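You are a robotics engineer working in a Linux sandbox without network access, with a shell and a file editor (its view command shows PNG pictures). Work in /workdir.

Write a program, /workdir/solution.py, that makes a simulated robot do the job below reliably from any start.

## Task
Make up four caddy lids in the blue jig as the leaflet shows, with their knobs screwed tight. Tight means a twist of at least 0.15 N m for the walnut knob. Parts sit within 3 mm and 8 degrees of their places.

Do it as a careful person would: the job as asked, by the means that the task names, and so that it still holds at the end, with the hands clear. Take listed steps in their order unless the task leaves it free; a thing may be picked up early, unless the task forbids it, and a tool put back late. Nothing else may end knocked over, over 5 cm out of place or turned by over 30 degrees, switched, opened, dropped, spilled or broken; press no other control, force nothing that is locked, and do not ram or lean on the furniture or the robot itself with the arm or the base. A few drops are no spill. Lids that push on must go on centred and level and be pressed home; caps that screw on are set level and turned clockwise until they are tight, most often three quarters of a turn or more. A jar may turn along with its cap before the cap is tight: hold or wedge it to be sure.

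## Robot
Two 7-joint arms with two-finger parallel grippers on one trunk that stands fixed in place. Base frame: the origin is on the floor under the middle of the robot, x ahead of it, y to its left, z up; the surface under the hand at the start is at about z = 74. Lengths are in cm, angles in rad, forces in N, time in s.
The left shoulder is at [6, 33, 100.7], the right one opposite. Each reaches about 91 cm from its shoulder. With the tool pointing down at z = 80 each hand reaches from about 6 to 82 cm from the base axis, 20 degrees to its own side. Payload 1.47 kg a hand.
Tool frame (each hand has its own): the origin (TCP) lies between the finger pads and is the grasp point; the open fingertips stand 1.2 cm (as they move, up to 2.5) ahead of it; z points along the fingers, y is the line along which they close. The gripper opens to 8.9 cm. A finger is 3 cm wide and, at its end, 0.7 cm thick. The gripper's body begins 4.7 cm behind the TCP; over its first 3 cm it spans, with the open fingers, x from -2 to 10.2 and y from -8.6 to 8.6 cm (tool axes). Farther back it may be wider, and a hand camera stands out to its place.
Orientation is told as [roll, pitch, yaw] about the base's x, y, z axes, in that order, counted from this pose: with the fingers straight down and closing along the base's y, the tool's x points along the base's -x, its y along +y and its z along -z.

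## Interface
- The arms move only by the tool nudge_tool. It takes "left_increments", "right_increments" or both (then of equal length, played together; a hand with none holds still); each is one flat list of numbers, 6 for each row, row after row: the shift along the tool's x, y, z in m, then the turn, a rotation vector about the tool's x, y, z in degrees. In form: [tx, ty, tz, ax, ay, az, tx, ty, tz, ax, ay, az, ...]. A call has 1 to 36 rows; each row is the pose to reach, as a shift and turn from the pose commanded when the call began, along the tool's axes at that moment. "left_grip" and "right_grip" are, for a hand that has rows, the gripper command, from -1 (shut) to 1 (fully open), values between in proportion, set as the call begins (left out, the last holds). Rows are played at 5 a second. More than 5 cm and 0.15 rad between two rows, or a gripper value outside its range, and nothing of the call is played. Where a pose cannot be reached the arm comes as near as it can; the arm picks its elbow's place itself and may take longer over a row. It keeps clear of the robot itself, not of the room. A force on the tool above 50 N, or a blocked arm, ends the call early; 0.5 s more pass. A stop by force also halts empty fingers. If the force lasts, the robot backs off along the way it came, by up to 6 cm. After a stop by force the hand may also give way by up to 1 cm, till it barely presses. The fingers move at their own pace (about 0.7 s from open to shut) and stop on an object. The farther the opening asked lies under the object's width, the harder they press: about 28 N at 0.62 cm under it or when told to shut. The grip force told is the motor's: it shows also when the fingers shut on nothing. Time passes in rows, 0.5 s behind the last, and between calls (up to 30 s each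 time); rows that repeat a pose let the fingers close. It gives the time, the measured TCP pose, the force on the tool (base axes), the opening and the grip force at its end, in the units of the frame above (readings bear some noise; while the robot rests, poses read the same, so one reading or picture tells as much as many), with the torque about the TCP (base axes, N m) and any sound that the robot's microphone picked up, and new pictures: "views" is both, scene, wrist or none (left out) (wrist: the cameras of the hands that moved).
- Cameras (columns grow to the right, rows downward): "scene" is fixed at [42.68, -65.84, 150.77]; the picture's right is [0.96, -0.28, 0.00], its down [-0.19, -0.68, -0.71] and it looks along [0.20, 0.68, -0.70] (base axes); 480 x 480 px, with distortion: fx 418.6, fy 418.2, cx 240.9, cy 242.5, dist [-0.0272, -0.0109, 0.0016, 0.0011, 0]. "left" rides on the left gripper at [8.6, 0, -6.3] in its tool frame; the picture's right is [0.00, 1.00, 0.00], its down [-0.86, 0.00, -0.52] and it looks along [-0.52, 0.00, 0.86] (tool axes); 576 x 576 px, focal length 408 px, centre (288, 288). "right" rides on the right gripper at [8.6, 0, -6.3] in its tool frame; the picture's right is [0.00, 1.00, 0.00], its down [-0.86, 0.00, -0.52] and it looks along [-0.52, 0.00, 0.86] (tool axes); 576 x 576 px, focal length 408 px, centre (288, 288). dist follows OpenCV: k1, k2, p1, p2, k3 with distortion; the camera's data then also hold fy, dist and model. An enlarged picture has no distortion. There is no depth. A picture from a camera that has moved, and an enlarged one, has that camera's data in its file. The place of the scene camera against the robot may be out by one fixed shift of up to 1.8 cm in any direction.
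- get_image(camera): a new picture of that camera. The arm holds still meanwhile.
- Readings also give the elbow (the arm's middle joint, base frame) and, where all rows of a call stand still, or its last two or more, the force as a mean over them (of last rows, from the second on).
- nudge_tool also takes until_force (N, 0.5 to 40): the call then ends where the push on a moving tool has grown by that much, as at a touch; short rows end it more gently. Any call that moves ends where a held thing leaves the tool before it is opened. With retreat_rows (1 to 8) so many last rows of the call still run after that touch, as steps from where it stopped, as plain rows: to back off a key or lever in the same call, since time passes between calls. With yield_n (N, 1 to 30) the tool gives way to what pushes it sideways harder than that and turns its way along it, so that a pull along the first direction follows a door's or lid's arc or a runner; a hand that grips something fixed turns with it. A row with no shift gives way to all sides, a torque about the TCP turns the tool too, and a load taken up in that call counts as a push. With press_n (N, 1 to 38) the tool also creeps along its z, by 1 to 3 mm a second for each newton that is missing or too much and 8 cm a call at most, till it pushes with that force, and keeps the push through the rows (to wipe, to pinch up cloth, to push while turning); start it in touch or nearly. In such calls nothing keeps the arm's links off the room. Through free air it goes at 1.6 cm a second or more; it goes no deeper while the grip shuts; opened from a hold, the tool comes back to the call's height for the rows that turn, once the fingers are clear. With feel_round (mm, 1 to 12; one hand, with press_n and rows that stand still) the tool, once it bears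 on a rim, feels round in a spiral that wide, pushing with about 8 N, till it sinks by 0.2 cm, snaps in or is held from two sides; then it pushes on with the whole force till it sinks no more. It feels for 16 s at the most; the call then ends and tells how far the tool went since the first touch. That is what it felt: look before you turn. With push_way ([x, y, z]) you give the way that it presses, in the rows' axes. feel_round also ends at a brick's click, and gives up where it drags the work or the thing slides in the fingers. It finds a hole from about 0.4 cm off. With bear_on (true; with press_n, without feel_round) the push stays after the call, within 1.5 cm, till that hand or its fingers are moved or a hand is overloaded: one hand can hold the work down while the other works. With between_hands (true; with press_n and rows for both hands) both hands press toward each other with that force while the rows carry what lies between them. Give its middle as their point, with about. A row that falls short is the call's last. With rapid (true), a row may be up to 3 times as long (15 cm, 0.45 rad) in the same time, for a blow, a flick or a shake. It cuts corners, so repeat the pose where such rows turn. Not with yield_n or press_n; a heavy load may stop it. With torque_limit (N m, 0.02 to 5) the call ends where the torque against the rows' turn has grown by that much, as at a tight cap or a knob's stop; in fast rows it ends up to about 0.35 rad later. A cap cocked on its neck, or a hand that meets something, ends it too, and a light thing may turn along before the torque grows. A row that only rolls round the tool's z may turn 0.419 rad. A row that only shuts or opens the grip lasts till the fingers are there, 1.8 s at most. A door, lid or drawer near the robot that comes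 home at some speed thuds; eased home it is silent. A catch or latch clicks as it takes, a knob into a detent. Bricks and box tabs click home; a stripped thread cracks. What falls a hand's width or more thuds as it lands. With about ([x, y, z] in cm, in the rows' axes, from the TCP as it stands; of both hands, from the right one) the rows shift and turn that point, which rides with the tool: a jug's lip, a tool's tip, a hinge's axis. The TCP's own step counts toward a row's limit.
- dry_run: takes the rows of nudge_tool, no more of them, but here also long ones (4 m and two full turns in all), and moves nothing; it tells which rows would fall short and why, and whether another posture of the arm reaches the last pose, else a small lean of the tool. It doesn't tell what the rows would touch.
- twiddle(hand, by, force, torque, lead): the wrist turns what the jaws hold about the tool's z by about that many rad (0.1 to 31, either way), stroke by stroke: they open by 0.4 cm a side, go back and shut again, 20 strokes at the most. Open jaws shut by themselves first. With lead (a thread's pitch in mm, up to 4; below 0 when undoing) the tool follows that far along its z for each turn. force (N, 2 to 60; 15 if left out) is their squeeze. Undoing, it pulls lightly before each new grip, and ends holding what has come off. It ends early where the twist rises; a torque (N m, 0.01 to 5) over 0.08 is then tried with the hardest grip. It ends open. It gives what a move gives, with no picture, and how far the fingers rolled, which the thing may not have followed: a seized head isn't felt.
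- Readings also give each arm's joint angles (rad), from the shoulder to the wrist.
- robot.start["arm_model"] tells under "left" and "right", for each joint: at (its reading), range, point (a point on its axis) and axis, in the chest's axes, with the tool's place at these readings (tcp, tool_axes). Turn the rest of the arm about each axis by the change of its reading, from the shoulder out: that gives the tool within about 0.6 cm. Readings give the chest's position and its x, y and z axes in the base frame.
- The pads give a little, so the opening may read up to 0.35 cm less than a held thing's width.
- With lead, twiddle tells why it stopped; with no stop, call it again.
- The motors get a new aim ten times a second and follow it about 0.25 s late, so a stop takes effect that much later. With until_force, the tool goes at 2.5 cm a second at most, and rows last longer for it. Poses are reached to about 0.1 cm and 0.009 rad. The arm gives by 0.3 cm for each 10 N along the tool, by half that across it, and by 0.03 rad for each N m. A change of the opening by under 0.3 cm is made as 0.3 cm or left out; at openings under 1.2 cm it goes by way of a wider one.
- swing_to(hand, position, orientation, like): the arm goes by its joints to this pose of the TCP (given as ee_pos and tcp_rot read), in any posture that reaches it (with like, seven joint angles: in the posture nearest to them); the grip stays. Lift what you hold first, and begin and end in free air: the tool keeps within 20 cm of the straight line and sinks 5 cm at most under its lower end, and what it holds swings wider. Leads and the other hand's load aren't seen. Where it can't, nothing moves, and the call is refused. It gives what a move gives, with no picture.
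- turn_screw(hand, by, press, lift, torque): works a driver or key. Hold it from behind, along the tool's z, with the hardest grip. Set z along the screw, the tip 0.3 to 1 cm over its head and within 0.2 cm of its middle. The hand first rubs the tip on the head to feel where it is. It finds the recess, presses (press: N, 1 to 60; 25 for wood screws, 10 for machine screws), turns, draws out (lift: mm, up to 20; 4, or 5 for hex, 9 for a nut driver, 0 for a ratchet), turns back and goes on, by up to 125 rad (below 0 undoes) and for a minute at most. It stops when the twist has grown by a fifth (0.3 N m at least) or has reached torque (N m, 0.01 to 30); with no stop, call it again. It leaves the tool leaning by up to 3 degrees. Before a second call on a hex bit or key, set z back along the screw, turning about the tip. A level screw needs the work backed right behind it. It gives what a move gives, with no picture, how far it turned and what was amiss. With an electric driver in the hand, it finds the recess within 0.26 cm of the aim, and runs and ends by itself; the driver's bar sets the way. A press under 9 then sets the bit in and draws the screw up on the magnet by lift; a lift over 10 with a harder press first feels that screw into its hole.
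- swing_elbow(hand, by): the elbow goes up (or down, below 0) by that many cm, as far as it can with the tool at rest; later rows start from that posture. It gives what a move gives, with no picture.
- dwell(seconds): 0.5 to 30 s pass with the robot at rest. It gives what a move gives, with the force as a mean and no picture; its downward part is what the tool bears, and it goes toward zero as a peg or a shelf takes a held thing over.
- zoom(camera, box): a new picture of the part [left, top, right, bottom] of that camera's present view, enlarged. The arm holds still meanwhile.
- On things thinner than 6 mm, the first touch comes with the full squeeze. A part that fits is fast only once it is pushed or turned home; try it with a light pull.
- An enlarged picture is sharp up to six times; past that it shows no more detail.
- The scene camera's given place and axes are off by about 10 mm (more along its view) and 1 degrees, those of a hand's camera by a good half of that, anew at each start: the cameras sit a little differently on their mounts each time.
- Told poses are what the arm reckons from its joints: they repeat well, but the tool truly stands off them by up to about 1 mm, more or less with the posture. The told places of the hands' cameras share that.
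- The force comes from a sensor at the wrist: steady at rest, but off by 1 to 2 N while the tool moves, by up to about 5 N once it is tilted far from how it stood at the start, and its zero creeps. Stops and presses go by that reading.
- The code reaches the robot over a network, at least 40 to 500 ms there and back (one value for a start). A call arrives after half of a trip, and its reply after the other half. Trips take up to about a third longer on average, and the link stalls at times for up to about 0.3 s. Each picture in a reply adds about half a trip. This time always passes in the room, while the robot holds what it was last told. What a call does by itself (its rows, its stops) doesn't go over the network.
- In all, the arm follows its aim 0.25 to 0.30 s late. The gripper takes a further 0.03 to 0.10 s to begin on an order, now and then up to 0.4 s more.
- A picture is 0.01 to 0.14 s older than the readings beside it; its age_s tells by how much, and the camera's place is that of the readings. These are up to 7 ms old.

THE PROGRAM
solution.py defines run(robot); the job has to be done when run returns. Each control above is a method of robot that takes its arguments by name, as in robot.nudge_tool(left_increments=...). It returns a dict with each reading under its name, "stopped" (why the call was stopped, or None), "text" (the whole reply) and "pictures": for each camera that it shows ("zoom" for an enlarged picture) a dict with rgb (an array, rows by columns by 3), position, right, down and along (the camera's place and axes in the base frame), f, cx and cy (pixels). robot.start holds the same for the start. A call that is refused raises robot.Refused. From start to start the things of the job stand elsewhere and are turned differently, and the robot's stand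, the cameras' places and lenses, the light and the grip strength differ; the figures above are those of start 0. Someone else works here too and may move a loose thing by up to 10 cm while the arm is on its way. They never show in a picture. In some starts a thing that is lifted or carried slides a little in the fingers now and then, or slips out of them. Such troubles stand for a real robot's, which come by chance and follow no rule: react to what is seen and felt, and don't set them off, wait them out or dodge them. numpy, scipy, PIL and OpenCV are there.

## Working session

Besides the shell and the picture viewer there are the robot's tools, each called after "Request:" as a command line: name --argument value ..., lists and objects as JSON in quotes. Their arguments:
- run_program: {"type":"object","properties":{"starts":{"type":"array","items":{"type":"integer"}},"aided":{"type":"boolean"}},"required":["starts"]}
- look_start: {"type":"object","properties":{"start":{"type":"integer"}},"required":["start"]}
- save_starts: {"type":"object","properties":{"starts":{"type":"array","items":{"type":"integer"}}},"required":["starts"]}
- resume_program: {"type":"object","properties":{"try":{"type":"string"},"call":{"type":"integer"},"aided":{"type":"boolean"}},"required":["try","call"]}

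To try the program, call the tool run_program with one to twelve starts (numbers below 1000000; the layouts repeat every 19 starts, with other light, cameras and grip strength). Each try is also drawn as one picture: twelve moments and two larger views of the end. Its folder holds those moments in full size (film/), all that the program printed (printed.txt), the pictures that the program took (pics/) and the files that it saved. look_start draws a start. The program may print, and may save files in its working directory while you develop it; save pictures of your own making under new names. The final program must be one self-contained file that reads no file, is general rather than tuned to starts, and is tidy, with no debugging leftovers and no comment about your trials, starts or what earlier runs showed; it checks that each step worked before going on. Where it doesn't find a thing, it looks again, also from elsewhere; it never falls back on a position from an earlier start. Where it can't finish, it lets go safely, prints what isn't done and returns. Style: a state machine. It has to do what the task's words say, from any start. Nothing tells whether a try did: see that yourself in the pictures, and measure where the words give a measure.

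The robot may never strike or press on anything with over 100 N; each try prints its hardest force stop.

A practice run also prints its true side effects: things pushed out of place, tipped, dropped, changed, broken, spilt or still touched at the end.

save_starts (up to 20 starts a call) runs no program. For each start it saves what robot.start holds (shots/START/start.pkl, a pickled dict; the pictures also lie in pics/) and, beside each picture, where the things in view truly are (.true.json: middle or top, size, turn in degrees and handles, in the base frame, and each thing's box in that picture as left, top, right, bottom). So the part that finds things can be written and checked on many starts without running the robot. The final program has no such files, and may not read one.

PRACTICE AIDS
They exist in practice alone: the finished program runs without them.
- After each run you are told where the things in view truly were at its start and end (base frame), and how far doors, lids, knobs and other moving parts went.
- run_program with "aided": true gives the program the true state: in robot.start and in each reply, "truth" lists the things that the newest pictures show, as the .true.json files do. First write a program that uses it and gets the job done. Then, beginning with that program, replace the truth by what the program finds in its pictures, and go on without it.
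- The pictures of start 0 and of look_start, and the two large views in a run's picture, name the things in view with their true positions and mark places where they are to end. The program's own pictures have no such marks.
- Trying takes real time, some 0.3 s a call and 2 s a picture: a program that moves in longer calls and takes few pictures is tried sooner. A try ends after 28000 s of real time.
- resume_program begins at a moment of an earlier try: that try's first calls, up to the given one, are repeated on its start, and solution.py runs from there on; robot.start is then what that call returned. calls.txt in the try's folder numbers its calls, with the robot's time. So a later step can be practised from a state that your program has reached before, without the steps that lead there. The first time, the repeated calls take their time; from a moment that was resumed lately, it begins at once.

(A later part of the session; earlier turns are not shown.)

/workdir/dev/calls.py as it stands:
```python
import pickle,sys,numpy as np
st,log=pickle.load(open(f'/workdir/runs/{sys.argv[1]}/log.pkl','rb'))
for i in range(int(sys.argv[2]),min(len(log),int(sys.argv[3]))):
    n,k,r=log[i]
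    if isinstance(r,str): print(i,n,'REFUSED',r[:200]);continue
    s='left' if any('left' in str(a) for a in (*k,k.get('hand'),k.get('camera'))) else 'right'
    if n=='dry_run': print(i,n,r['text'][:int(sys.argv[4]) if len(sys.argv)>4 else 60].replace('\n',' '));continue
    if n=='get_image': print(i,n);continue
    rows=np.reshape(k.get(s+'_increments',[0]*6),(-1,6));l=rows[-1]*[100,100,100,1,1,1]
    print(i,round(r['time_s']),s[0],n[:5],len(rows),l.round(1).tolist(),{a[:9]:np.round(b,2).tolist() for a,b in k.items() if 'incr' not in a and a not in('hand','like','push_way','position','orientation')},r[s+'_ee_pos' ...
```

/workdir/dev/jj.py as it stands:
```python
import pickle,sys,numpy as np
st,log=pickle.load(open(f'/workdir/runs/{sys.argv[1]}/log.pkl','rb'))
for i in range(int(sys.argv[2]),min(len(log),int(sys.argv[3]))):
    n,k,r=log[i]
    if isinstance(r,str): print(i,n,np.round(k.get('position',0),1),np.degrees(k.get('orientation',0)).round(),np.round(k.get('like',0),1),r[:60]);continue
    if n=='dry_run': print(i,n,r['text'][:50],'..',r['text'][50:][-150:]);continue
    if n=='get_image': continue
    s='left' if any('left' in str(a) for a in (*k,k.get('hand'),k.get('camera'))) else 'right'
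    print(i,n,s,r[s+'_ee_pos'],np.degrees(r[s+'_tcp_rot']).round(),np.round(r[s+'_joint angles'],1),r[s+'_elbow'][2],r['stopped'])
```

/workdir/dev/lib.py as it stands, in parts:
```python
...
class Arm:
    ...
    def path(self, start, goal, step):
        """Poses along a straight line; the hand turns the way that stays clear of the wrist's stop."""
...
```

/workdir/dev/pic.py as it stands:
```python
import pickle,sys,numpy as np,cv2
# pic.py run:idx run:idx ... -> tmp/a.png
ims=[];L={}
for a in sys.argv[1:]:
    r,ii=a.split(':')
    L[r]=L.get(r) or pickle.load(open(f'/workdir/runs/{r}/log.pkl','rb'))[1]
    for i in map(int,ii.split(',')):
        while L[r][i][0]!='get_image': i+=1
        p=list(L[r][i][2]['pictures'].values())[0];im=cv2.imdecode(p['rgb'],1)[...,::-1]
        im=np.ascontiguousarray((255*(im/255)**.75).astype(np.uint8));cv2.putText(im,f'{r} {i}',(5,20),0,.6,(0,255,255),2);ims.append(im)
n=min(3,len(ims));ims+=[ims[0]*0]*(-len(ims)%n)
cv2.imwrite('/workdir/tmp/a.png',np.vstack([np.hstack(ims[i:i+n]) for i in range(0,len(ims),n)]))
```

Request:
run_program --starts '[1008,1009,1010,1012,1013,1014,1016,1020,1021,1022,1025,1030]'

```text
start 1008: the program ran to its end; ended at 892 s after 489 calls; force stops 0; side effects: none; picture: runs/022_start1008/film.png
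truly, at the start (base frame, cm): lid core middle [44.5, 4.9, 75.8], turned -179.0 degrees; lid seal middle [56.6, 30.3, 75.7], turned -88.0 degrees; bamboo top middle [77.2, 2.6, 74.6], turned 99.0 degrees; lid core middle [75.4, 15.3, 75.8], turned 48.0 degrees; lid seal middle [56.9, 21.3, 75.7], turned -88.0 degrees; bamboo top middle [65.5, -18.4, 74.6], turned 53.0 degrees; lid core middle [72.8, 41.7, 75.8], turned -12.0 degrees; lid seal middle [64.6, 30.6, 75.7], turned -88.0 degrees; bamboo top middle [80.5, -25.9, 74.6], turned -74.0 degrees; lid core middle [44.0, 16.9, 75.8], turned 147.0 degrees; lid seal middle [64.9, 21.6, 75.7], turned -88.0 degrees; bamboo top middle [52.8, -20.1, 74.6], turned -141.0 degrees; walnut knob middle [45.0, -4.7, 75.3], turned -71.0 degrees; walnut knob middle [49.8, 10.7, 75.3], turned 105.0 degrees; walnut knob middle [48.1, -27.3, 75.3], turned -108.0 degrees; walnut knob middle [64.0, -31.4, 75.3], turned -66.0 degrees
truly, at the end (base frame, cm): lid core middle [67.8, 5.7, 76.6], turned 180.0 degrees; lid seal middle [58.2, -3.9, 76.4], turned -91.0 degrees; bamboo top middle [67.8, 5.7, 77.3], turned 89.0 degrees; lid core middle [67.8, -3.8, 76.6], turned -1.0 degrees; lid seal middle [58.2, 5.8, 76.4], turned -92.0 degrees; bamboo top middle [58.2, 5.8, 77.3], turned 88.0 degrees; lid core middle [58.2, 5.8, 76.6], turned -1.0 degrees; lid seal middle [67.8, -3.8, 76.4], turned -91.0 degrees; bamboo top middle [67.8, -3.8, 77.3], turned -92.0 degrees; lid core middle [58.2, -3.8, 76.6], turned -180.0 degrees; lid seal middle [67.8, 5.7, 76.4], turned -91.0 degrees; bamboo top middle [58.2, -3.9, 77.3], turned 179.0 degrees; walnut knob middle [67.8, -3.8, 79.2], turned 91.0 degrees; walnut knob middle [67.8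, 5.7, 79.2], turned -95.0 degrees; walnut knob middle [58.2, 5.8, 79.2], turned 49.0 degrees; walnut knob middle [58.2, -3.8, 79.2], turned 96.0 degrees
All four lids are made up and tight.
The knob of lid 1 bore 0.210 N m.
The knob of lid 2 bore 0.204 N m.
The knob of lid 3 bore 0.202 N m.
The knob of lid 4 bore 0.205 N m.
sim 892 s, real 1249 s, 489 calls, r/runs/022_start1008

start 1009: the program ran to its end; ended at 1126 s after 562 calls; force stops 0; side effects: none; picture: runs/022_start1009/film.png
truly, at the start (base frame, cm): lid core middle [49.8, -0.8, 75.8], turned -163.0 degrees; lid seal middle [66.4, 24.6, 75.7], turned -88.0 degrees; bamboo top middle [76.2, -43.0, 74.6], turned -133.0 degrees; lid core middle [60.6, 35.5, 75.8], turned 93.0 degrees; lid seal middle [66.7, 15.6, 75.7], turned -88.0 degrees; bamboo top middle [48.2, -27.5, 74.6], turned -53.0 degrees; lid core middle [49.2, 12.2, 75.8], turned 51.0 degrees; lid seal middle [74.4, 24.8, 75.7], turned -88.0 degrees; bamboo top middle [51.1, -37.6, 74.6], turned -108.0 degrees; lid core middle [70.2, 35.1, 75.8], turned 150.0 degrees; lid seal middle [74.7, 15.8, 75.7], turned -88.0 degrees; bamboo top middle [60.0, -44.1, 74.6], turned 13.0 degrees; walnut knob middle [76.4, -10.0, 75.3], turned -56.0 degrees; walnut knob middle [72.8, -18.2, 75.3], turned 44.0 degrees; walnut knob middle [49.8, -15.2, 75.3], turned 92.0 degrees; walnut knob middle [62.8, -29.3, 75.3], turned 40.0 degrees
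truly, at the end (base frame, cm): lid core middle [67.8, -8.8, 76.6], turned -180.0 degrees; lid seal middle [67.8, 0.8, 76.4], turned -91.0 degrees; lid core middle [58.2, -8.8, 76.6], turned 89.0 degrees; lid seal middle [58.2, -8.8, 76.4], turned -91.0 degrees; bamboo top middle [67.9, -8.8, 77.3], turned -91.0 degrees; lid core middle [58.2, 0.8, 76.6], turned 90.0 degrees; lid seal middle [58.2, 0.8, 76.4], turned -90.0 degrees; lid core middle [67.8, 0.8, 76.6], turned 180.0 degrees; lid seal middle [67.8, -8.8, 76.4], turned -90.0 degrees; walnut knob middle [67.8, 0.8, 79.2], turned 151.0 degrees; walnut knob middle [58.2, 0.8, 79.2], turned -149.0 degrees; walnut knob middle [67.8, -8.8, 79.2], turned -109.0 degrees
take: the fingers met something on their way down to the top
carry: the right hand was stopped in row 6 (right hand): the held thing left the tool; the commanded pose is now the measured one
All four lids are made up and tight.
The knob of lid 1 bore 0.201 N m.
The knob of lid 2 bore 0.210 N m.
The knob of lid 3 bore 0.205 N m.
The knob of lid 4 bore 0.199 N m.
sim 1126 s, real 1525 s, 562 calls, r/runs/022_start1009

start 1010: the program ran to its end; ended at 1081 s after 644 calls; force stops 0; side effects: none; picture: runs/022_start1010/film.png
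truly, at the start (base frame, cm): lid core middle [47.9, 3.0, 75.8], turned -135.0 degrees; lid seal middle [64.1, 33.2, 75.7], turned -92.0 degrees; bamboo top middle [82.0, -30.2, 74.6], turned -172.0 degrees; lid core middle [62.6, 45.0, 75.8], turned 101.0 degrees; lid seal middle [63.7, 24.2, 75.7], turned -92.0 degrees; bamboo top middle [44.8, -21.4, 74.6], turned 120.0 degrees; lid core middle [45.5, 20.9, 75.8], turned -144.0 degrees; lid seal middle [72.0, 32.9, 75.7], turned -92.0 degrees; bamboo top middle [62.9, -41.8, 74.6], turned 91.0 degrees; lid core middle [51.1, 35.1, 75.8], turned -10.0 degrees; lid seal middle [71.7, 23.9, 75.7], turned -92.0 degrees; bamboo top middle [69.5, -19.1, 74.6], turned -123.0 degrees; walnut knob middle [55.0, 21.9, 75.3], turned -165.0 degrees; walnut knob middle [53.0, -19.0, 75.3], turned -36.0 degrees; walnut knob middle [70.1, -32.6, 75.3], turned 36.0 degrees; walnut knob middle [77.9, -15.9, 75.3], turned -175.0 degrees
truly, at the end (base frame, cm): lid core middle [58.2, -3.8, 76.6], turned -91.0 degrees; bamboo top middle [67.8, 5.8, 77.3], turned 178.0 degrees; bamboo top middle [58.3, 5.8, 77.3], turned 89.0 degrees; lid core middle [67.8, -3.8, 76.6], turned 180.0 degrees; lid seal middle [67.9, -3.8, 76.4], turned -1.0 degrees; bamboo top middle [58.2, -3.8, 77.3], turned 88.0 degrees; lid core middle [58.2, 5.8, 76.6], turned 0.0 degrees; bamboo top middle [67.9, -3.9, 77.3], turned -91.0 degrees; walnut knob middle [67.8, 5.8, 79.2], turned -1.0 degrees; walnut knob middle [67.8, -3.8, 79.2], turned 130.0 degrees; walnut knob middle [58.2, 5.8, 79.2], turned -162.0 degrees; walnut knob middle [58.2, -3.8, 79.2], turned 63.0 degrees
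carry: the left hand was stopped in row 10 (left hand): the held thing left the tool; the commanded pose is now the measured one
carry: the seal is not in the left hand
carry: the left hand was stopped in row 4 (left hand): the held thing left the tool; the commanded pose is now the measured one
All four lids are made up and tight.
The knob of lid 1 bore 0.192 N m.
The knob of lid 2 bore 0.195 N m.
The knob of lid 3 bore 0.204 N m.
The knob of lid 4 bore 0.206 N m.
sim 1081 s, real 1431 s, 644 calls, r/runs/022_start1010

start 1012: the program ran to its end; ended at 947 s after 563 calls; force stops 0; side effects: none; picture: runs/022_start1012/film.png
truly, at the start (base frame, cm): lid core middle [31.9, -5.0, 75.8], turned 73.0 degrees; lid seal middle [51.5, 25.7, 75.7], turned -96.0 degrees; bamboo top middle [63.2, -6.8, 74.6], turned 63.0 degrees; lid core middle [29.0, 8.2, 75.8], turned -69.0 degrees; lid seal middle [50.6, 16.8, 75.7], turned -96.0 degrees; bamboo top middle [50.0, -24.8, 74.6], turned -96.0 degrees; lid core middle [32.7, 40.8, 75.8], turned -61.0 degrees; lid seal middle [59.4, 25.0, 75.7], turned -96.0 degrees; bamboo top middle [63.3, -22.9, 74.6], turned 78.0 degrees; lid core middle [51.1, 39.4, 75.8], turned 18.0 degrees; lid seal middle [58.5, 16.0, 75.7], turned -96.0 degrees; bamboo top middle [39.1, -26.2, 74.6], turned 147.0 degrees; walnut knob middle [51.3, -42.7, 75.3], turned -64.0 degrees; walnut knob middle [35.5, -38.1, 75.3], turned 176.0 degrees; walnut knob middle [35.4, -17.3, 75.3], turned -67.0 degrees; walnut knob middle [77.8, -27.0, 75.3], turned 155.0 degrees
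truly, at the end (base frame, cm): lid core middle [43.2, -8.8, 76.6], turned 89.0 degrees; bamboo top middle [43.2, 0.8, 77.3], turned 88.0 degrees; lid core middle [43.2, 0.8, 76.6], turned -91.0 degrees; lid seal middle [43.2, -8.8, 76.4], turned -91.0 degrees; bamboo top middle [52.8, -8.8, 77.3], turned -93.0 degrees; lid core middle [52.8, -8.8, 76.6], turned -91.0 degrees; lid seal middle [52.8, 0.8, 76.4], turned -91.0 degrees; bamboo top middle [43.2, -8.8, 77.3], turned 88.0 degrees; lid core middle [52.8, 0.8, 76.6], turned 0.0 degrees; lid seal middle [52.8, -8.8, 76.4], turned -92.0 degrees; bamboo top middle [52.8, 0.8, 77.3], turned 179.0 degrees; walnut knob middle [43.2, -8.8, 79.2], turned 94.0 degrees; walnut knob middle [52.8, -8.8, 79.2], turned -31.0 degrees; walnut knob middle [52.8, 0.8, 79.2], turned 92.0 degrees; walnut knob middle [43.2, 0.8, 79.2], turned -47.0 degrees; seal board middle [55.0, 20.9, 74.7], turned -96.0 degrees
take: the fingers met something on their way down to the knob
take: the fingers met something on their way down to the knob
All four lids are made up and tight.
The knob of lid 1 bore 0.197 N m.
The knob of lid 2 bore 0.213 N m.
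The knob of lid 3 bore 0.193 N m.
The knob of lid 4 bore 0.190 N m.
sim 947 s, real 1291 s, 563 calls, r/runs/022_start1012

start 1013: the program ran to its end; ended at 908 s after 526 calls; force stops 0; side effects: none; picture: runs/022_start1013/film.png
truly, at the start (base frame, cm): lid core middle [68.4, 42.3, 75.8], turned 70.0 degrees; lid seal middle [59.0, 28.2, 75.7], turned -89.0 degrees; bamboo top middle [51.2, -20.7, 74.6], turned 67.0 degrees; lid core middle [53.0, 38.8, 75.8], turned 92.0 degrees; lid seal middle [59.2, 19.2, 75.7], turned -89.0 degrees; bamboo top middle [40.9, -9.2, 74.6], turned 114.0 degrees; lid core middle [38.4, 29.7, 75.8], turned 113.0 degrees; lid seal middle [67.0, 28.4, 75.7], turned -89.0 degrees; bamboo top middle [68.5, -19.9, 74.6], turned 72.0 degrees; lid core middle [51.3, 48.2, 75.8], turned 104.0 degrees; lid seal middle [67.2, 19.4, 75.7], turned -89.0 degrees; bamboo top middle [57.0, -32.6, 74.6], turned 97.0 degrees; walnut knob middle [39.1, 6.5, 75.3], turned -30.0 degrees; walnut knob middle [75.5, -31.9, 75.3], turned -84.0 degrees; walnut knob middle [38.6, -36.5, 75.3], turned 111.0 degrees; walnut knob middle [61.0, -18.3, 75.3], turned 123.0 degrees
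truly, at the end (base frame, cm): lid core middle [53.2, 5.8, 76.6], turned 90.0 degrees; lid seal middle [62.9, 5.8, 76.4], turned 0.0 degrees; bamboo top middle [53.2, 5.7, 77.3], turned 89.0 degrees; lid core middle [62.8, -3.8, 76.6], turned 90.0 degrees; lid seal middle [62.8, -3.8, 76.4], turned -90.0 degrees; bamboo top middle [53.3, -3.8, 77.3], turned 89.0 degrees; lid core middle [62.8, 5.8, 76.6], turned 90.0 degrees; lid seal middle [53.3, 5.8, 76.4], turned -91.0 degrees; bamboo top middle [62.8, -3.8, 77.3], turned 89.0 degrees; lid core middle [53.2, -3.8, 76.6], turned 90.0 degrees; lid seal middle [53.3, -3.8, 76.4], turned -90.0 degrees; bamboo top middle [62.9, 5.9, 77.3], turned 89.0 degrees; walnut knob middle [62.8, 5.8, 79.2], turned 134.0 degrees; walnut knob middle [53.2, -3.8, 79.2], turned 79.0 degrees; walnut knob middle [62.8, -3.8, 79.2], turned -84.0 degrees; walnut knob middle [53.2, 5.8, 79.2], turned -72.0 degrees
take: the core is not in the left hand
All four lids are made up and tight.
The knob of lid 1 bore 0.198 N m.
The knob of lid 2 bore 0.202 N m.
The knob of lid 3 bore 0.194 N m.
The knob of lid 4 bore 0.204 N m.
sim 908 s, real 1264 s, 526 calls, r/runs/022_start1013

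start 1014: the program ran to its end; ended at 1121 s after 610 calls; force stops 0; side effects: none; picture: runs/022_start1014/film.png
truly, at the start (base frame, cm): lid core middle [83.1, 16.9, 75.8], turned -20.0 degrees; lid seal middle [62.5, 20.6, 75.7], turned -82.0 degrees; bamboo top middle [79.2, -38.8, 74.6], turned -166.0 degrees; lid core middle [69.8, 33.0, 75.8], turned -40.0 degrees; lid seal middle [63.8, 11.7, 75.7], turned -82.0 degrees; bamboo top middle [77.6, -6.7, 74.6], turned -173.0 degrees; lid core middle [48.0, -9.0, 75.8], turned -52.0 degrees; lid seal middle [70.4, 21.8, 75.7], turned -82.0 degrees; bamboo top middle [77.9, 2.1, 74.6], turned 7.0 degrees; lid core middle [56.5, 33.6, 75.8], turned -153.0 degrees; lid seal middle [71.7, 12.8, 75.7], turned -82.0 degrees; bamboo top middle [56.7, -45.2, 74.6], turned -109.0 degrees; walnut knob middle [58.8, -55.4, 75.3], turned -59.0 degrees; walnut knob middle [75.5, -30.3, 75.3], turned -45.0 degrees; walnut knob middle [47.1, -23.8, 75.3], turned 91.0 degrees; walnut knob middle [69.0, -33.1, 75.3], turned -93.0 degrees
truly, at the end (base frame, cm): lid core middle [67.8, -4.2, 76.6], turned 0.0 degrees; lid seal middle [67.8, -4.2, 76.4], turned -91.0 degrees; bamboo top middle [67.9, -4.3, 77.3], turned 179.0 degrees; lid core middle [58.2, -4.2, 76.6], turned -90.0 degrees; lid seal middle [67.8, -13.8, 76.4], turned -92.0 degrees; bamboo top middle [67.8, -13.8, 77.3], turned 178.0 degrees; lid core middle [67.8, -13.8, 76.6], turned -91.0 degrees; lid seal middle [58.3, -4.2, 76.4], turned -1.0 degrees; bamboo top middle [58.2, -13.8, 77.3], turned -91.0 degrees; lid core middle [58.2, -13.8, 76.6], turned -180.0 degrees; lid seal middle [58.2, -13.8, 76.4], turned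 -90.0 degrees; bamboo top middle [58.3, -4.3, 77.3], turned -91.0 degrees; walnut knob middle [58.2, -4.2, 79.2], turned 110.0 degrees; walnut knob middle [58.2, -13.8, 79.2], turned 119.0 degrees; walnut knob middle [67.8, -4.2, 79.2], turned -104.0 degrees; walnut knob middle [67.8, -13.8, 79.2], turned 70.0 degrees
take: the core is not in the left hand
insert: the top is not in the right hand
All four lids are made up and tight.
The knob of lid 1 bore 0.190 N m.
The knob of lid 2 bore 0.211 N m.
The knob of lid 3 bore 0.190 N m.
The knob of lid 4 bore 0.193 N m.
sim 1121 s, real 1499 s, 610 calls, r/runs/022_start1014

start 1016: the program ran to its end; ended at 954 s after 535 calls; force stops 0; side effects: none; picture: runs/022_start1016/film.png
truly, at the start (base frame, cm): lid core middle [33.0, 5.5, 75.8], turned -49.0 degrees; lid seal middle [54.4, 18.2, 75.7], turned -99.0 degrees; bamboo top middle [41.1, -32.7, 74.6], turned 131.0 degrees; lid core middle [48.5, 30.8, 75.8], turned 178.0 degrees; lid seal middle [52.9, 9.3, 75.7], turned -99.0 degrees; bamboo top middle [36.0, -14.1, 74.6], turned 171.0 degrees; lid core middle [70.5, 11.4, 75.8], turned -6.0 degrees; lid seal middle [62.3, 16.9, 75.7], turned -99.0 degrees; bamboo top middle [68.6, -11.3, 74.6], turned 120.0 degrees; lid core middle [39.7, 12.7, 75.8], turned -179.0 degrees; lid seal middle [60.8, 8.0, 75.7], turned -99.0 degrees; bamboo top middle [39.0, -50.3, 74.6], turned -52.0 degrees; walnut knob middle [66.4, -27.6, 75.3], turned 102.0 degrees; walnut knob middle [38.5, -3.5, 75.3], turned -18.0 degrees; walnut knob middle [62.8, -35.6, 75.3], turned -77.0 degrees; walnut knob middle [75.5, -32.2, 75.3], turned 18.0 degrees
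truly, at the end (base frame, cm): lid core middle [48.2, -4.2, 76.6], turned -90.0 degrees; lid seal middle [48.3, -4.2, 76.4], turned -91.0 degrees; bamboo top middle [57.9, -4.3, 77.3], turned 88.0 degrees; lid core middle [57.8, -4.2, 76.6], turned 179.0 degrees; lid seal middle [48.2, -13.8, 76.4], turned -93.0 degrees; bamboo top middle [48.3, -4.2, 77.3], turned 179.0 degrees; lid core middle [57.8, -13.8, 76.6], turned -1.0 degrees; lid seal middle [57.8, -4.2, 76.4], turned 179.0 degrees; bamboo top middle [48.2, -13.8, 77.3], turned 88.0 degrees; lid core middle [48.2, -13.8, 76.6], turned 179.0 degrees; bamboo top middle [57.8, -13.8, 77.3], turned -93.0 degrees; walnut knob middle [57.8, -4.2, 79.2], turned -91.0 degrees; walnut knob middle [48.2, -13.8, 79.2], turned 135.0 degrees; walnut knob middle [48.2, -4.2, 79.2], turned 88.0 degrees; walnut knob middle [57.8, -13.8, 79.2], turned 173.0 degrees
take: the core is not in the left hand
carry: the top is not in the right hand
All four lids are made up and tight.
The knob of lid 1 bore 0.209 N m.
The knob of lid 2 bore 0.208 N m.
The knob of lid 3 bore 0.208 N m.
The knob of lid 4 bore 0.218 N m.
sim 954 s, real 1361 s, 535 calls, r/runs/022_start1016

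start 1020: the program ran to its end; ended at 962 s after 493 calls; force stops 0; side effects: none; picture: runs/022_start1020/film.png
truly, at the start (base frame, cm): lid core middle [55.2, 17.3, 75.8], turned -63.0 degrees; lid seal middle [67.1, 27.5, 75.7], turned -107.0 degrees; bamboo top middle [47.0, -22.8, 74.6], turned -151.0 degrees; lid core middle [51.6, 28.2, 75.8], turned -43.0 degrees; lid seal middle [64.5, 18.9, 75.7], turned -107.0 degrees; bamboo top middle [75.5, -6.7, 74.6], turned 8.0 degrees; lid core middle [47.8, 4.7, 75.8], turned 161.0 degrees; lid seal middle [74.8, 25.3, 75.7], turned -107.0 degrees; bamboo top middle [45.8, -5.2, 74.6], turned 85.0 degrees; lid core middle [47.9, 48.2, 75.8], turned 1.0 degrees; lid seal middle [72.2, 16.6, 75.7], turned -107.0 degrees; bamboo top middle [67.1, -25.7, 74.6], turned -131.0 degrees; walnut knob middle [75.5, -14.7, 75.3], turned -106.0 degrees; walnut knob middle [54.2, -39.0, 75.3], turned 12.0 degrees; walnut knob middle [49.6, -35.2, 75.3], turned -8.0 degrees; walnut knob middle [68.8, -33.5, 75.3], turned -140.0 degrees
truly, at the end (base frame, cm): lid core middle [58.2, -8.8, 76.6], turned -91.0 degrees; lid seal middle [58.2, -8.8, 76.4], turned -92.0 degrees; bamboo top middle [58.2, 0.8, 77.3], turned 177.0 degrees; lid core middle [58.2, 0.8, 76.6], turned -1.0 degrees; lid seal middle [67.8, 0.8, 76.4], turned -92.0 degrees; bamboo top middle [67.8, 0.8, 77.3], turned -2.0 degrees; lid core middle [67.8, -8.8, 76.6], turned -179.0 degrees; lid seal middle [58.2, 0.8, 76.4], turned -92.0 degrees; bamboo top middle [67.8, -8.8, 77.3], turned 89.0 degrees; lid core middle [67.8, 0.8, 76.6], turned -1.0 degrees; lid seal middle [67.8, -8.8, 76.4], turned -90.0 degrees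; bamboo top middle [58.2, -8.8, 77.3], turned -92.0 degrees; walnut knob middle [67.8, -8.8, 79.2], turned 51.0 degrees; walnut knob middle [58.2, -8.8, 79.2], turned 151.0 degrees; walnut knob middle [67.8, 0.8, 79.2], turned 28.0 degrees
inspect: the right hand did not arrive
All four lids are made up and tight.
The knob of lid 1 bore 0.196 N m.
The knob of lid 2 bore 0.216 N m.
The knob of lid 3 bore 0.198 N m.
The knob of lid 4 bore 0.216 N m.
sim 962 s, real 1384 s, 493 calls, r/runs/022_start1020

start 1021: the program ran to its end; ended at 947 s after 558 calls; force stops 0; side effects: none; picture: runs/022_start1021/film.png
truly, at the start (base frame, cm): lid core middle [64.2, 32.7, 75.8], turned 88.0 degrees; lid seal middle [51.0, 23.3, 75.7], turned -93.0 degrees; bamboo top middle [40.8, -40.6, 74.6], turned -176.0 degrees; lid core middle [37.4, 20.2, 75.8], turned 132.0 degrees; lid seal middle [50.6, 14.3, 75.7], turned -93.0 degrees; bamboo top middle [45.5, -29.7, 74.6], turned -100.0 degrees; lid core middle [36.0, 0.3, 75.8], turned 28.0 degrees; lid seal middle [59.0, 22.9, 75.7], turned -93.0 degrees; bamboo top middle [55.3, -36.4, 74.6], turned -70.0 degrees; lid core middle [35.5, 28.5, 75.8], turned -104.0 degrees; lid seal middle [58.6, 13.9, 75.7], turned -93.0 degrees; bamboo top middle [37.4, -14.4, 74.6], turned 29.0 degrees; walnut knob middle [74.0, -46.9, 75.3], turned -86.0 degrees; walnut knob middle [63.2, -5.1, 75.3], turned -93.0 degrees; walnut knob middle [31.1, -39.4, 75.3], turned -132.0 degrees; walnut knob middle [60.0, -29.6, 75.3], turned 74.0 degrees
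truly, at the end (base frame, cm): lid core middle [57.8, -4.2, 76.6], turned 89.0 degrees; bamboo top middle [57.8, -13.8, 77.3], turned 178.0 degrees; lid core middle [48.2, -4.2, 76.6], turned 89.0 degrees; bamboo top middle [48.2, -13.8, 77.3], turned -92.0 degrees; bamboo top middle [57.8, -4.2, 77.3], turned -93.0 degrees; bamboo top middle [48.2, -4.2, 77.3], turned -2.0 degrees; walnut knob middle [48.2, -13.8, 79.2], turned 102.0 degrees; walnut knob middle [57.8, -13.8, 79.2], turned 99.0 degrees; walnut knob middle [57.8, -4.2, 79.2], turned 22.0 degrees; walnut knob middle [48.2, -4.2, 79.2], turned -128.0 degrees; seal board middle [54.8, 18.6, 74.7], turned -93.0 degrees
All four lids are made up and tight.
The knob of lid 1 bore 0.209 N m.
The knob of lid 2 bore 0.211 N m.
The knob of lid 3 bore 0.212 N m.
The knob of lid 4 bore 0.200 N m.
sim 947 s, real 1308 s, 558 calls, r/runs/022_start1021

start 1022: the program ran to its end; ended at 854 s after 517 calls; force stops 0; side effects: none; picture: runs/022_start1022/film.png
truly, at the start (base frame, cm): lid core middle [46.8, 4.4, 75.8], turned 127.0 degrees; lid seal middle [59.5, 29.2, 75.7], turned -94.0 degrees; bamboo top middle [76.9, 11.5, 74.6], turned -95.0 degrees; lid core middle [44.3, 14.9, 75.8], turned -134.0 degrees; lid seal middle [58.9, 20.2, 75.7], turned -94.0 degrees; bamboo top middle [55.4, -32.3, 74.6], turned -149.0 degrees; lid core middle [47.0, 24.3, 75.8], turned 175.0 degrees; lid seal middle [67.5, 28.7, 75.7], turned -94.0 degrees; bamboo top middle [77.4, -10.5, 74.6], turned 148.0 degrees; lid core middle [56.2, 40.6, 75.8], turned -79.0 degrees; lid seal middle [66.9, 19.7, 75.7], turned -94.0 degrees; bamboo top middle [80.9, -31.1, 74.6], turned 63.0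 degrees; walnut knob middle [49.0, -14.1, 75.3], turned -46.0 degrees; walnut knob middle [65.5, -25.8, 75.3], turned -133.0 degrees; walnut knob middle [59.4, -21.3, 75.3], turned 52.0 degrees; walnut knob middle [48.3, -2.2, 75.3], turned 173.0 degrees
truly, at the end (base frame, cm): lid core middle [67.8, -3.9, 76.6], turned 90.0 degrees; bamboo top middle [67.8, 5.8, 77.3], turned -92.0 degrees; bamboo top middle [67.8, -3.9, 77.3], turned 178.0 degrees; lid core middle [58.2, -3.9, 76.6], turned 180.0 degrees; bamboo top middle [58.3, -3.8, 77.3], turned 179.0 degrees; lid core middle [58.2, 5.8, 76.6], turned -90.0 degrees; bamboo top middle [58.2, 5.8, 77.3], turned 88.0 degrees; walnut knob middle [67.8, -3.9, 79.2], turned 116.0 degrees; walnut knob middle [58.2, -3.9, 79.2], turned 29.0 degrees; walnut knob middle [58.2, 5.8, 79.2], turned -150.0 degrees; walnut knob middle [67.8, 5.8, 79.2], turned -27.0 degrees
take: the core is not in the left hand
All four lids are made up and tight.
The knob of lid 1 bore 0.205 N m.
The knob of lid 2 bore 0.221 N m.
The knob of lid 3 bore 0.205 N m.
The knob of lid 4 bore 0.206 N m.
sim 854 s, real 1289 s, 517 calls, r/runs/022_start1022

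start 1025: the program ran to its end; ended at 955 s after 497 calls; force stops 0; side effects: none; picture: runs/022_start1025/film.png
truly, at the start (base frame, cm): lid core middle [37.4, 17.1, 75.8], turned -62.0 degrees; lid seal middle [49.5, 18.2, 75.7], turned -77.0 degrees; bamboo top middle [43.0, -41.0, 74.6], turned 71.0 degrees; lid core middle [71.1, -11.5, 75.8], turned 69.0 degrees; lid seal middle [51.5, 9.4, 75.7], turned -77.0 degrees; bamboo top middle [48.6, -55.6, 74.6], turned -18.0 degrees; lid core middle [43.5, 31.1, 75.8], turned 19.0 degrees; lid seal middle [57.3, 20.0, 75.7], turned -77.0 degrees; bamboo top middle [63.4, -35.4, 74.6], turned 116.0 degrees; lid core middle [59.2, 39.0, 75.8], turned 92.0 degrees; lid seal middle [59.3, 11.2, 75.7], turned -77.0 degrees; bamboo top middle [55.3, -44.7, 74.6], turned -69.0 degrees; walnut knob middle [36.9, -14.0, 75.3], turned -20.0 degrees; walnut knob middle [73.9, -49.0, 75.3], turned -127.0 degrees; walnut knob middle [72.2, -21.6, 75.3], turned -28.0 degrees; walnut knob middle [48.0, -25.1, 75.3], turned -121.0 degrees
truly, at the end (base frame, cm): lid core middle [53.2, -4.2, 76.6], turned -91.0 degrees; lid seal middle [62.9, -4.2, 76.4], turned -91.0 degrees; bamboo top middle [53.2, -4.2, 77.3], turned 88.0 degrees; lid core middle [62.8, -13.8, 76.6], turned -1.0 degrees; lid seal middle [53.2, -13.8, 76.4], turned -92.0 degrees; bamboo top middle [53.2, -13.8, 77.3], turned -3.0 degrees; lid core middle [62.8, -4.2, 76.6], turned 0.0 degrees; lid seal middle [53.2, -4.2, 76.4], turned -92.0 degrees; bamboo top middle [62.8, -13.8, 77.3], turned 87.0 degrees; lid core middle [53.2, -13.8, 76.6], turned 89.0 degrees; lid seal middle [62.8, -13.8, 76.4], turned -92.0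 degrees; bamboo top middle [62.9, -4.3, 77.3], turned -91.0 degrees; walnut knob middle [62.8, -4.2, 79.2], turned 144.0 degrees; walnut knob middle [53.2, -13.8, 79.2], turned 39.0 degrees; walnut knob middle [53.2, -4.2, 79.2], turned 128.0 degrees; walnut knob middle [62.8, -13.8, 79.2], turned 39.0 degrees
All four lids are made up and tight.
The knob of lid 1 bore 0.197 N m.
The knob of lid 2 bore 0.198 N m.
The knob of lid 3 bore 0.202 N m.
The knob of lid 4 bore 0.193 N m.
sim 955 s, real 1356 s, 497 calls, r/runs/022_start1025

start 1030: the program ran to its end; ended at 864 s after 518 calls; force stops 0; side effects: none; picture: runs/022_start1030/film.png
truly, at the start (base frame, cm): lid core middle [37.7, 26.1, 75.8], turned -20.0 degrees; lid seal middle [54.2, 34.9, 75.7], turned -96.0 degrees; bamboo top middle [51.6, -12.3, 74.6], turned -83.0 degrees; lid core middle [73.6, 13.6, 75.8], turned -152.0 degrees; lid seal middle [53.3, 25.9, 75.7], turned -96.0 degrees; bamboo top middle [43.2, 3.2, 74.6], turned -171.0 degrees; lid core middle [72.7, 26.8, 75.8], turned 83.0 degrees; lid seal middle [62.1, 34.1, 75.7], turned -96.0 degrees; bamboo top middle [40.3, -10.0, 74.6], turned -38.0 degrees; lid core middle [53.4, 44.4, 75.8], turned 162.0 degrees; lid seal middle [61.2, 25.1, 75.7], turned -96.0 degrees; bamboo top middle [64.1, -16.1, 74.6], turned 103.0 degrees; walnut knob middle [70.3, 2.4, 75.3], turned 59.0 degrees; walnut knob middle [74.3, -18.0, 75.3], turned -179.0 degrees; walnut knob middle [45.1, 10.3, 75.3], turned 16.0 degrees; walnut knob middle [53.3, -32.0, 75.3], turned -83.0 degrees
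truly, at the end (base frame, cm): lid core middle [53.2, 1.2, 76.6], turned -1.0 degrees; bamboo top middle [62.8, 1.2, 77.3], turned -92.0 degrees; lid core middle [62.8, 10.8, 76.6], turned 179.0 degrees; bamboo top middle [62.8, 10.8, 77.3], turned 177.0 degrees; lid core middle [62.8, 1.2, 76.6], turned 89.0 degrees; bamboo top middle [53.2, 10.8, 77.3], turned -3.0 degrees; lid core middle [53.2, 10.8, 76.6], turned 179.0 degrees; bamboo top middle [53.2, 1.2, 77.3], turned 88.0 degrees; walnut knob middle [62.8, 10.8, 79.2], turned -99.0 degrees; walnut knob middle [62.8, 1.2, 79.2], turned -29.0 degrees; walnut knob middle [53.2, 10.8, 79.2], turned -169.0 degrees; walnut knob middle [53.2, 1.2, 79.2], turned 74.0 degrees; seal board middle [57.7, 30.0, 74.7], turned -96.0 degrees
All four lids are made up and tight.
The knob of lid 1 bore 0.212 N m.
The knob of lid 2 bore 0.232 N m.
The knob of lid 3 bore 0.196 N m.
The knob of lid 4 bore 0.217 N m.
sim 864 s, real 1218 s, 518 calls, r/runs/022_start1030
```

```bash
cd /workdir; cat > dev/ends.py <<'E'
import sys,glob,cv2,numpy as np,os
ims=[]
for d in sorted(glob.glob(f'/workdir/runs/{sys.argv[1]}_*')):
    f=sorted(x for x in glob.glob(d+'/pics/*.png') if 'scene' not in x)
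    f.sort(key=lambda x:int(os.path.basename(x).split('_')[0]))
    im=cv2.imread(f[-2])[60:460,88:488];im=np.ascontiguousarray((255*(im/255)**.8).astype(np.uint8));cv2.putText(im,os.path.basename(d),(5,20),0,.6,(0,255,255),2);ims.append(im)
ims+=[ims[0]*0]*(-len(ims)%4)
cv2.imwrite('/workdir/tmp/a.png',np.vstack([np.hstack(ims[i:i+4]) for i in range(0,len(ims),4)]))
E
python dev/ends.py 022; for r in 1012 1014 1020; do echo == $r; grep -B4 -A5 '!!' runs/022_start$r/trace.txt | cut -c1-130; done | head -90
```

```text
== 1012
           find_seated knob [ 0.02  0.09 -0.02] [ 1.25 -0.19  0.  ] 0.89
   717 #416-419 release  
   717 #419-419 choose knob [ 77.72 -26.51  74.  ] right cost 6.9 pitch 0 swing 290>288 pocket None cpu 5
   725 #419-422 approach [ 78.01 -26.86  74.  ] 
   !! take the fingers met something on their way down to the knob
   728 #422-424 take w 4.24 f 0.0 held None 
   732 #424-426 recover  
           find_astray at [ 78.  -26.8  75.5] -> [ 78.05 -26.94  74.02] tilt 1 merit 1.14
   744 #426-438 inspect [4, 4, 3, 4] [0, 0, 0, 1] leads [] 
   744 #438-438 choose knob [ 78.06 -26.91  74.  ] right cost 7.3 pitch -15 swing 290>42 pocket 2 
   758 #438-444 approach [ 78.03 -26.91  74.  ] 
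   !! take the fingers met something on their way down to the knob
   761 #444-446 take w 4.24 f 0.1 held None 
   764 #446-448 recover  
           find_astray at [ 78.  -27.1  75.5] -> [ 78.05 -27.06  74.04] tilt 2 merit 1.10
   779 #448-460 inspect [4, 4, 3, 4] [0, 0, 0, 1] leads [] 
   779 #460-460 choose knob [ 77.98 -26.97  74.  ] right cost 8.8 pitch 0 swing 334>307 pocket None cpu 6
== 1014
    32 #0-26 calibrate [-0.37 -0.46  1.31] [-0.33  0.    0.16] [63.   -9.08 74.77] [1, 0, 4, 3] 
    66 #26-52 calibrate [0.35 0.53 0.77] [-0.27  0.68  0.34] [62.94 -8.99 74.8 ] [4, 4, 4, 3] 
    66 #52-52 choose core [56.35 33.67 73.98] left cost 0.1 pitch 0 swing 206>215 pocket 2 
    75 #52-58 approach [56.39 33.61 73.98] 
   !! take the core is not in the left hand
    82 #58-61 take w 2.8 f 0.1 held None 
    85 #61-63 recover  
           find_astray at [63.3 33.2 74.5] -> [63.06 33.27 73.95] tilt 1 merit 1.93
           find_astray at [60.  32.9 78.5] -> [63.06 33.27 73.95] tilt 1 merit 1.95
    97 #63-75 inspect [0, 0, 0, 0] [4, 4, 4, 3] leads [] cpu 20
--
   475 #255-258 carry  
           find_held top [ 0.09  0.05 -0.06] [-0.08  0.29 -0.32] 1.00
           find_seated seal [0.04 0.01 0.01] [ 0.08 -0.14 -0.35] 0.93
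   475 #258-259 align w 5.6 seat [0.04 0.01 0.01] 
   !! insert the top is not in the right hand
   492 #259-262 insert h -0.18 off [-0.54 -0.34] F [0.5 0.4 0. ] 
   495 #262-264 recover  
   507 #264-276 inspect [3, 3, 3, 2] [0, 0, 0, 4] leads [[67.2, -20.8, 78.5]] 
           find_astray at [ 70.5 -23.5  74.5] -> [ 70.17 -23.49  75.8 ] tilt 168 merit 1.62
   521 #276-288 inspect [3, 3, 3, 2] [0, 0, 1, 4] leads [] cpu 6
== 1020
   944 #443-478 screw  
   950 #478-485 tighten {2: 0.198, 3: 0.216, 0: 0.196, 1: 0.216} 
           find_seated knob [ 0.04 -0.04 -0.01] [ 0.06  0.1  -0.  ] 0.90
   954 #485-488 release  
   !! inspect the right hand did not arrive
   957 #488-491 inspect [4, 4, 4, 4] [0, 0, 0, 0] leads [] 
   957 #491-491 recover  
   962 #491-493 finish  
```

View /workdir/tmp/a.png

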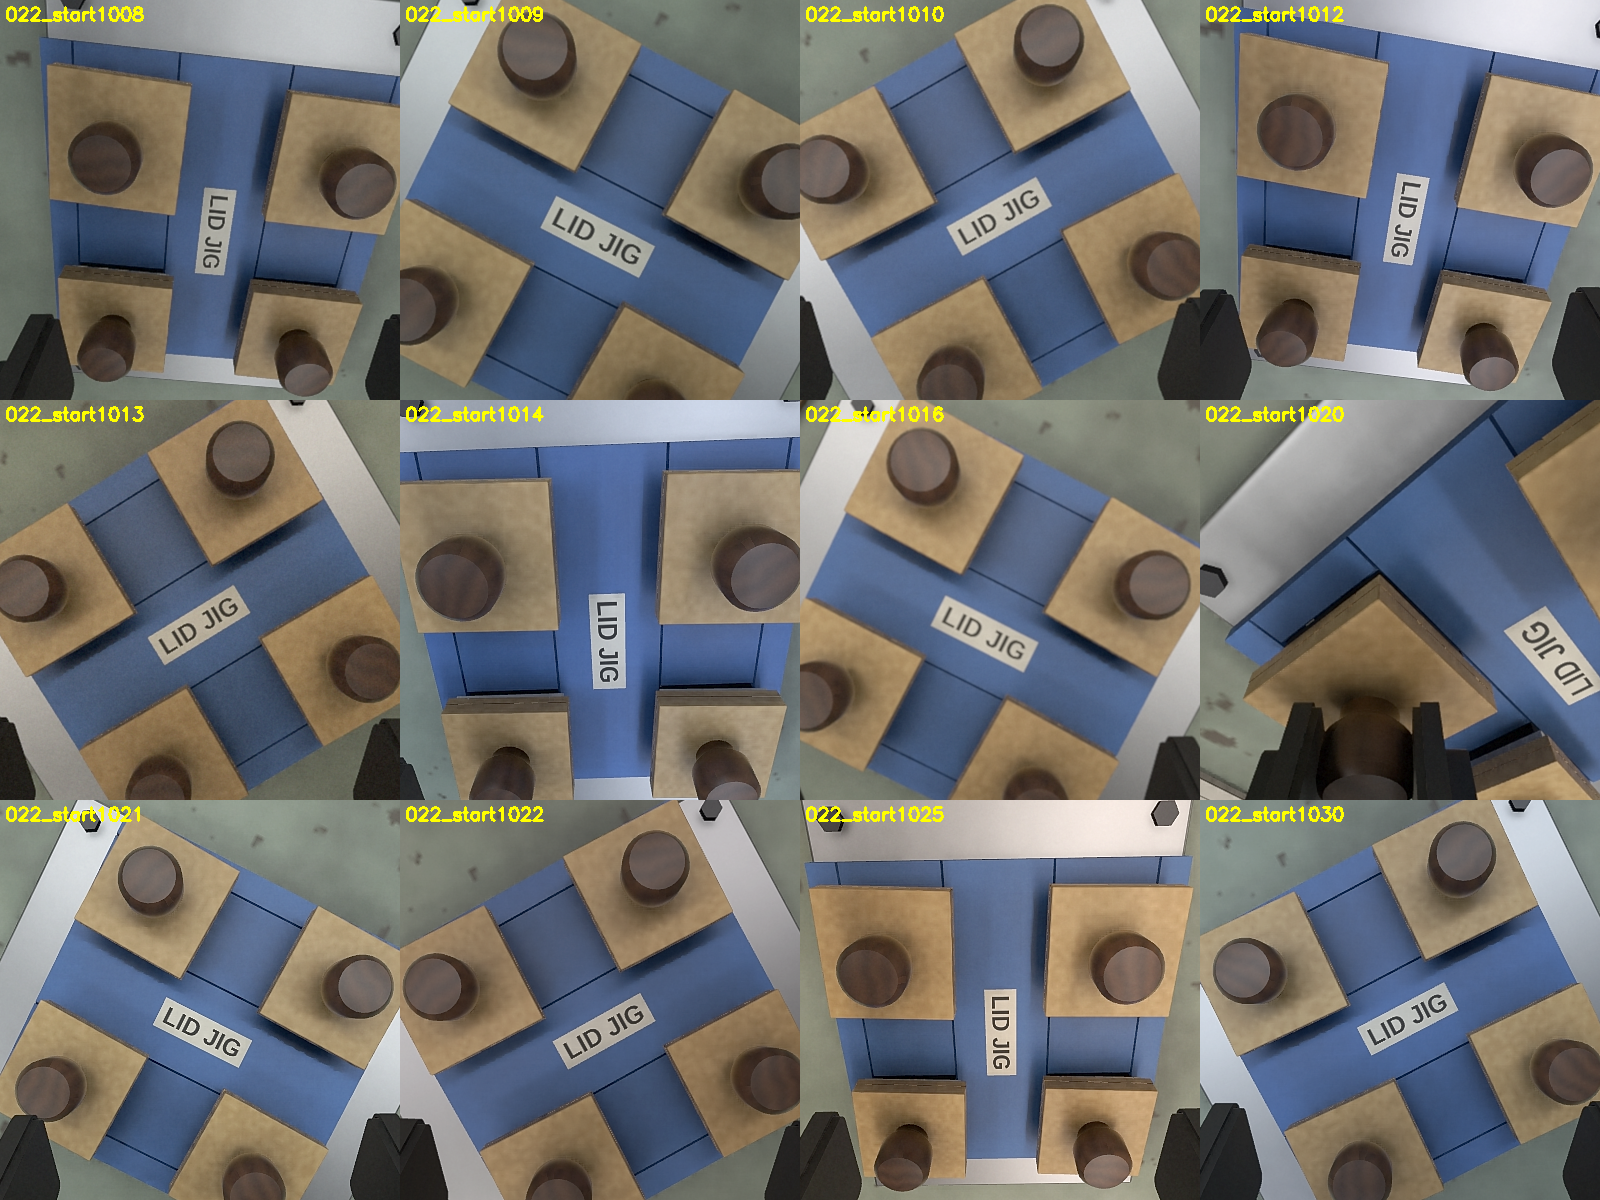

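```bash
cd /workdir; python dev/calls.py 022_start1012 419 425 120 | cut -c1-260; python dev/calls.py 022_start1012 441 447 120 | cut -c1-260; echo; python dev/calls.py 022_start1014 259 263 200 | cut -c1-330; echo;  python dev/calls.py 022_start1020 486 492 200 | cut -c1-330; python dev/jj.py 022_start1020 486 492; python dev/pic.py 022_start1012:421,443 022_start1014:258
```

```text
419 dry_run every row is in reach
420 725 r nudge 12 [19.9, -24.5, 3.5, 2.2, -14.7, 13.6] {'right_gri': -0.06} [77.03, -29.01, 85.21] 75 F [0.2, 0.3, 1.2] M 0.02 w 4.24 0.0 
421 get_image
422 727 r nudge 3 [0.3, -0.4, 4.4, 0.0, 0.0, -0.0] {} [77.59, -28.27, 80.87] 75 F [0.0, -0.2, 0.9] M 0.03 w 4.24 0.0 
423 728 r nudge 8 [-0.0, -0.0, 3.5, 0.0, 0.0, -0.0] {'until_for': 7} [77.74, -28.11, 80.23] 75 F [0.0, 0.2, 1.5] M 0.01 w 4.24 0.0 stopped in row 4 (right hand): the force on the tool changed by as much as was asked; the commanded pose now lies on the
424 730 r nudge 2 [0.0, 0.0, 0.0, 0.0, 0.0, 0.0] {'right_gri': 0.22} [77.66, -28.06, 80.28] 75 F [-0.3, 0.1, 1.6] M -0.01 w 5.44 0.1 
441 dry_run every row is in reach
442 758 r nudge 4 [0.4, -8.5, 12.3, -0.0, 0.1, -0.1] {'right_gri': -0.06} [77.34, -29.34, 85.06] 75 F [0.2, -0.3, 0.7] M 0.03 w 4.24 0.0 
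443 get_image
444 760 r nudge 4 [0.0, 0.0, 4.5, -0.0, 0.0, 0.0] {} [77.69, -28.22, 80.64] 75 F [0.3, -0.2, 1.0] M 0.03 w 4.24 0.1 
445 761 r nudge 8 [-0.0, 0.0, 3.5, -0.0, 0.0, 0.0] {'until_for': 7} [77.73, -28.01, 80.13] 75 F [0.3, 0.5, 1.5] M 0.02 w 4.24 0.1 stopped in row 4 (right hand): the force on the tool changed by as much as was asked; the commanded pose now lies on the
446 763 r nudge 2 [0.0, 0.0, 0.0, 0.0, 0.0, 0.0] {'right_gri': 0.22} [77.76, -28.04, 80.13] 75 F [-0.4, -0.1, 2.5] M -0.04 w 5.44 0.0 

259 478 r nudge 9 [1.4, -0.1, 3.9, -0.1, -0.3, -0.0] {'until_for': 8} [57.96, -13.74, 81.96] 180 F [0.4, 0.4, -0.3] M 0.01 w 5.6 28.1 
260 482 r nudge 20 [-1.4, 0.0, 2.5, 0.0, 0.0, -0.1] {'until_for': 6} [57.99, -13.75, 79.91] 180 F [0.2, -0.1, 0.5] M 0.04 w 5.6 28.0 stopped in row 18 (right hand): the force on the tool changed by as much as was asked; the commanded pose now lies on the row's line, as far along as the tool got
261 492 r nudge 3 [0.0, 0.0, 0.0, 0.0, 0.0, 0.0] {'press_n': 8, 'feel_roun': 3} [57.41, -14.16, 79.43] 179 F [0.5, 0.4, 0.0] M 0.0 w 4.38 0.0 stopped in row 3 (right hand): the held thing left the tool; the commanded pose is now the measured one
262 493 r nudge 2 [0.0, 0.0, 0.0, 0.0, 0.0, 0.0] {'right_gri': 0.25} [57.46, -14.14, 79.51] 179 F [0.4, 0.1, -0.1] M 0.02 w 5.56 0.0 

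486 954 r nudge 6 [-0.3, 0.0, -8.0, 0.0, 0.0, 0.0] {} [68.51, -9.29, 88.95] 146 F [0.1, 0.0, 0.4] M -0.03 w 3.72 0.0 
487 get_image
488 dry_run every row is in reach
489 956 r nudge 2 [-6.2, -1.3, 3.0, 0.3, 12.0, 4.6] {'right_gri': 1.0} [63.92, -5.0, 86.78] 142 F [1.3, -1.7, 0.9] M 0.0 w 8.88 0.1 
490 957 r nudge 1 [-0.3, -0.2, 0.1, -0.4, 0.1, -0.4] {} [63.7, -4.29, 86.53] 142 F [0.2, 0.1, 0.7] M -0.03 w 8.88 0.1 
491 dry_run every row is in reach
486 nudge_tool right [68.51, -9.29, 88.95] [  0.  -6. 146.] [ 0.6  0.9 -0.5  0.9  0.5  1.4  0.7] 114.48 None
488 dry_run every row is in reach .. 
489 nudge_tool right [63.92, -5.0, 86.78] [ -0.   6. 142.] [ 0.9  0.8 -0.7  1.4  0.4  1.1  0.9] 119.2 None
490 nudge_tool right [63.7, -4.29, 86.53] [  0.   6. 142.] [ 0.9  0.8 -0.7  1.4  0.4  1.1  0.9] 118.9 None
491 dry_run every row is in reach .. 
```

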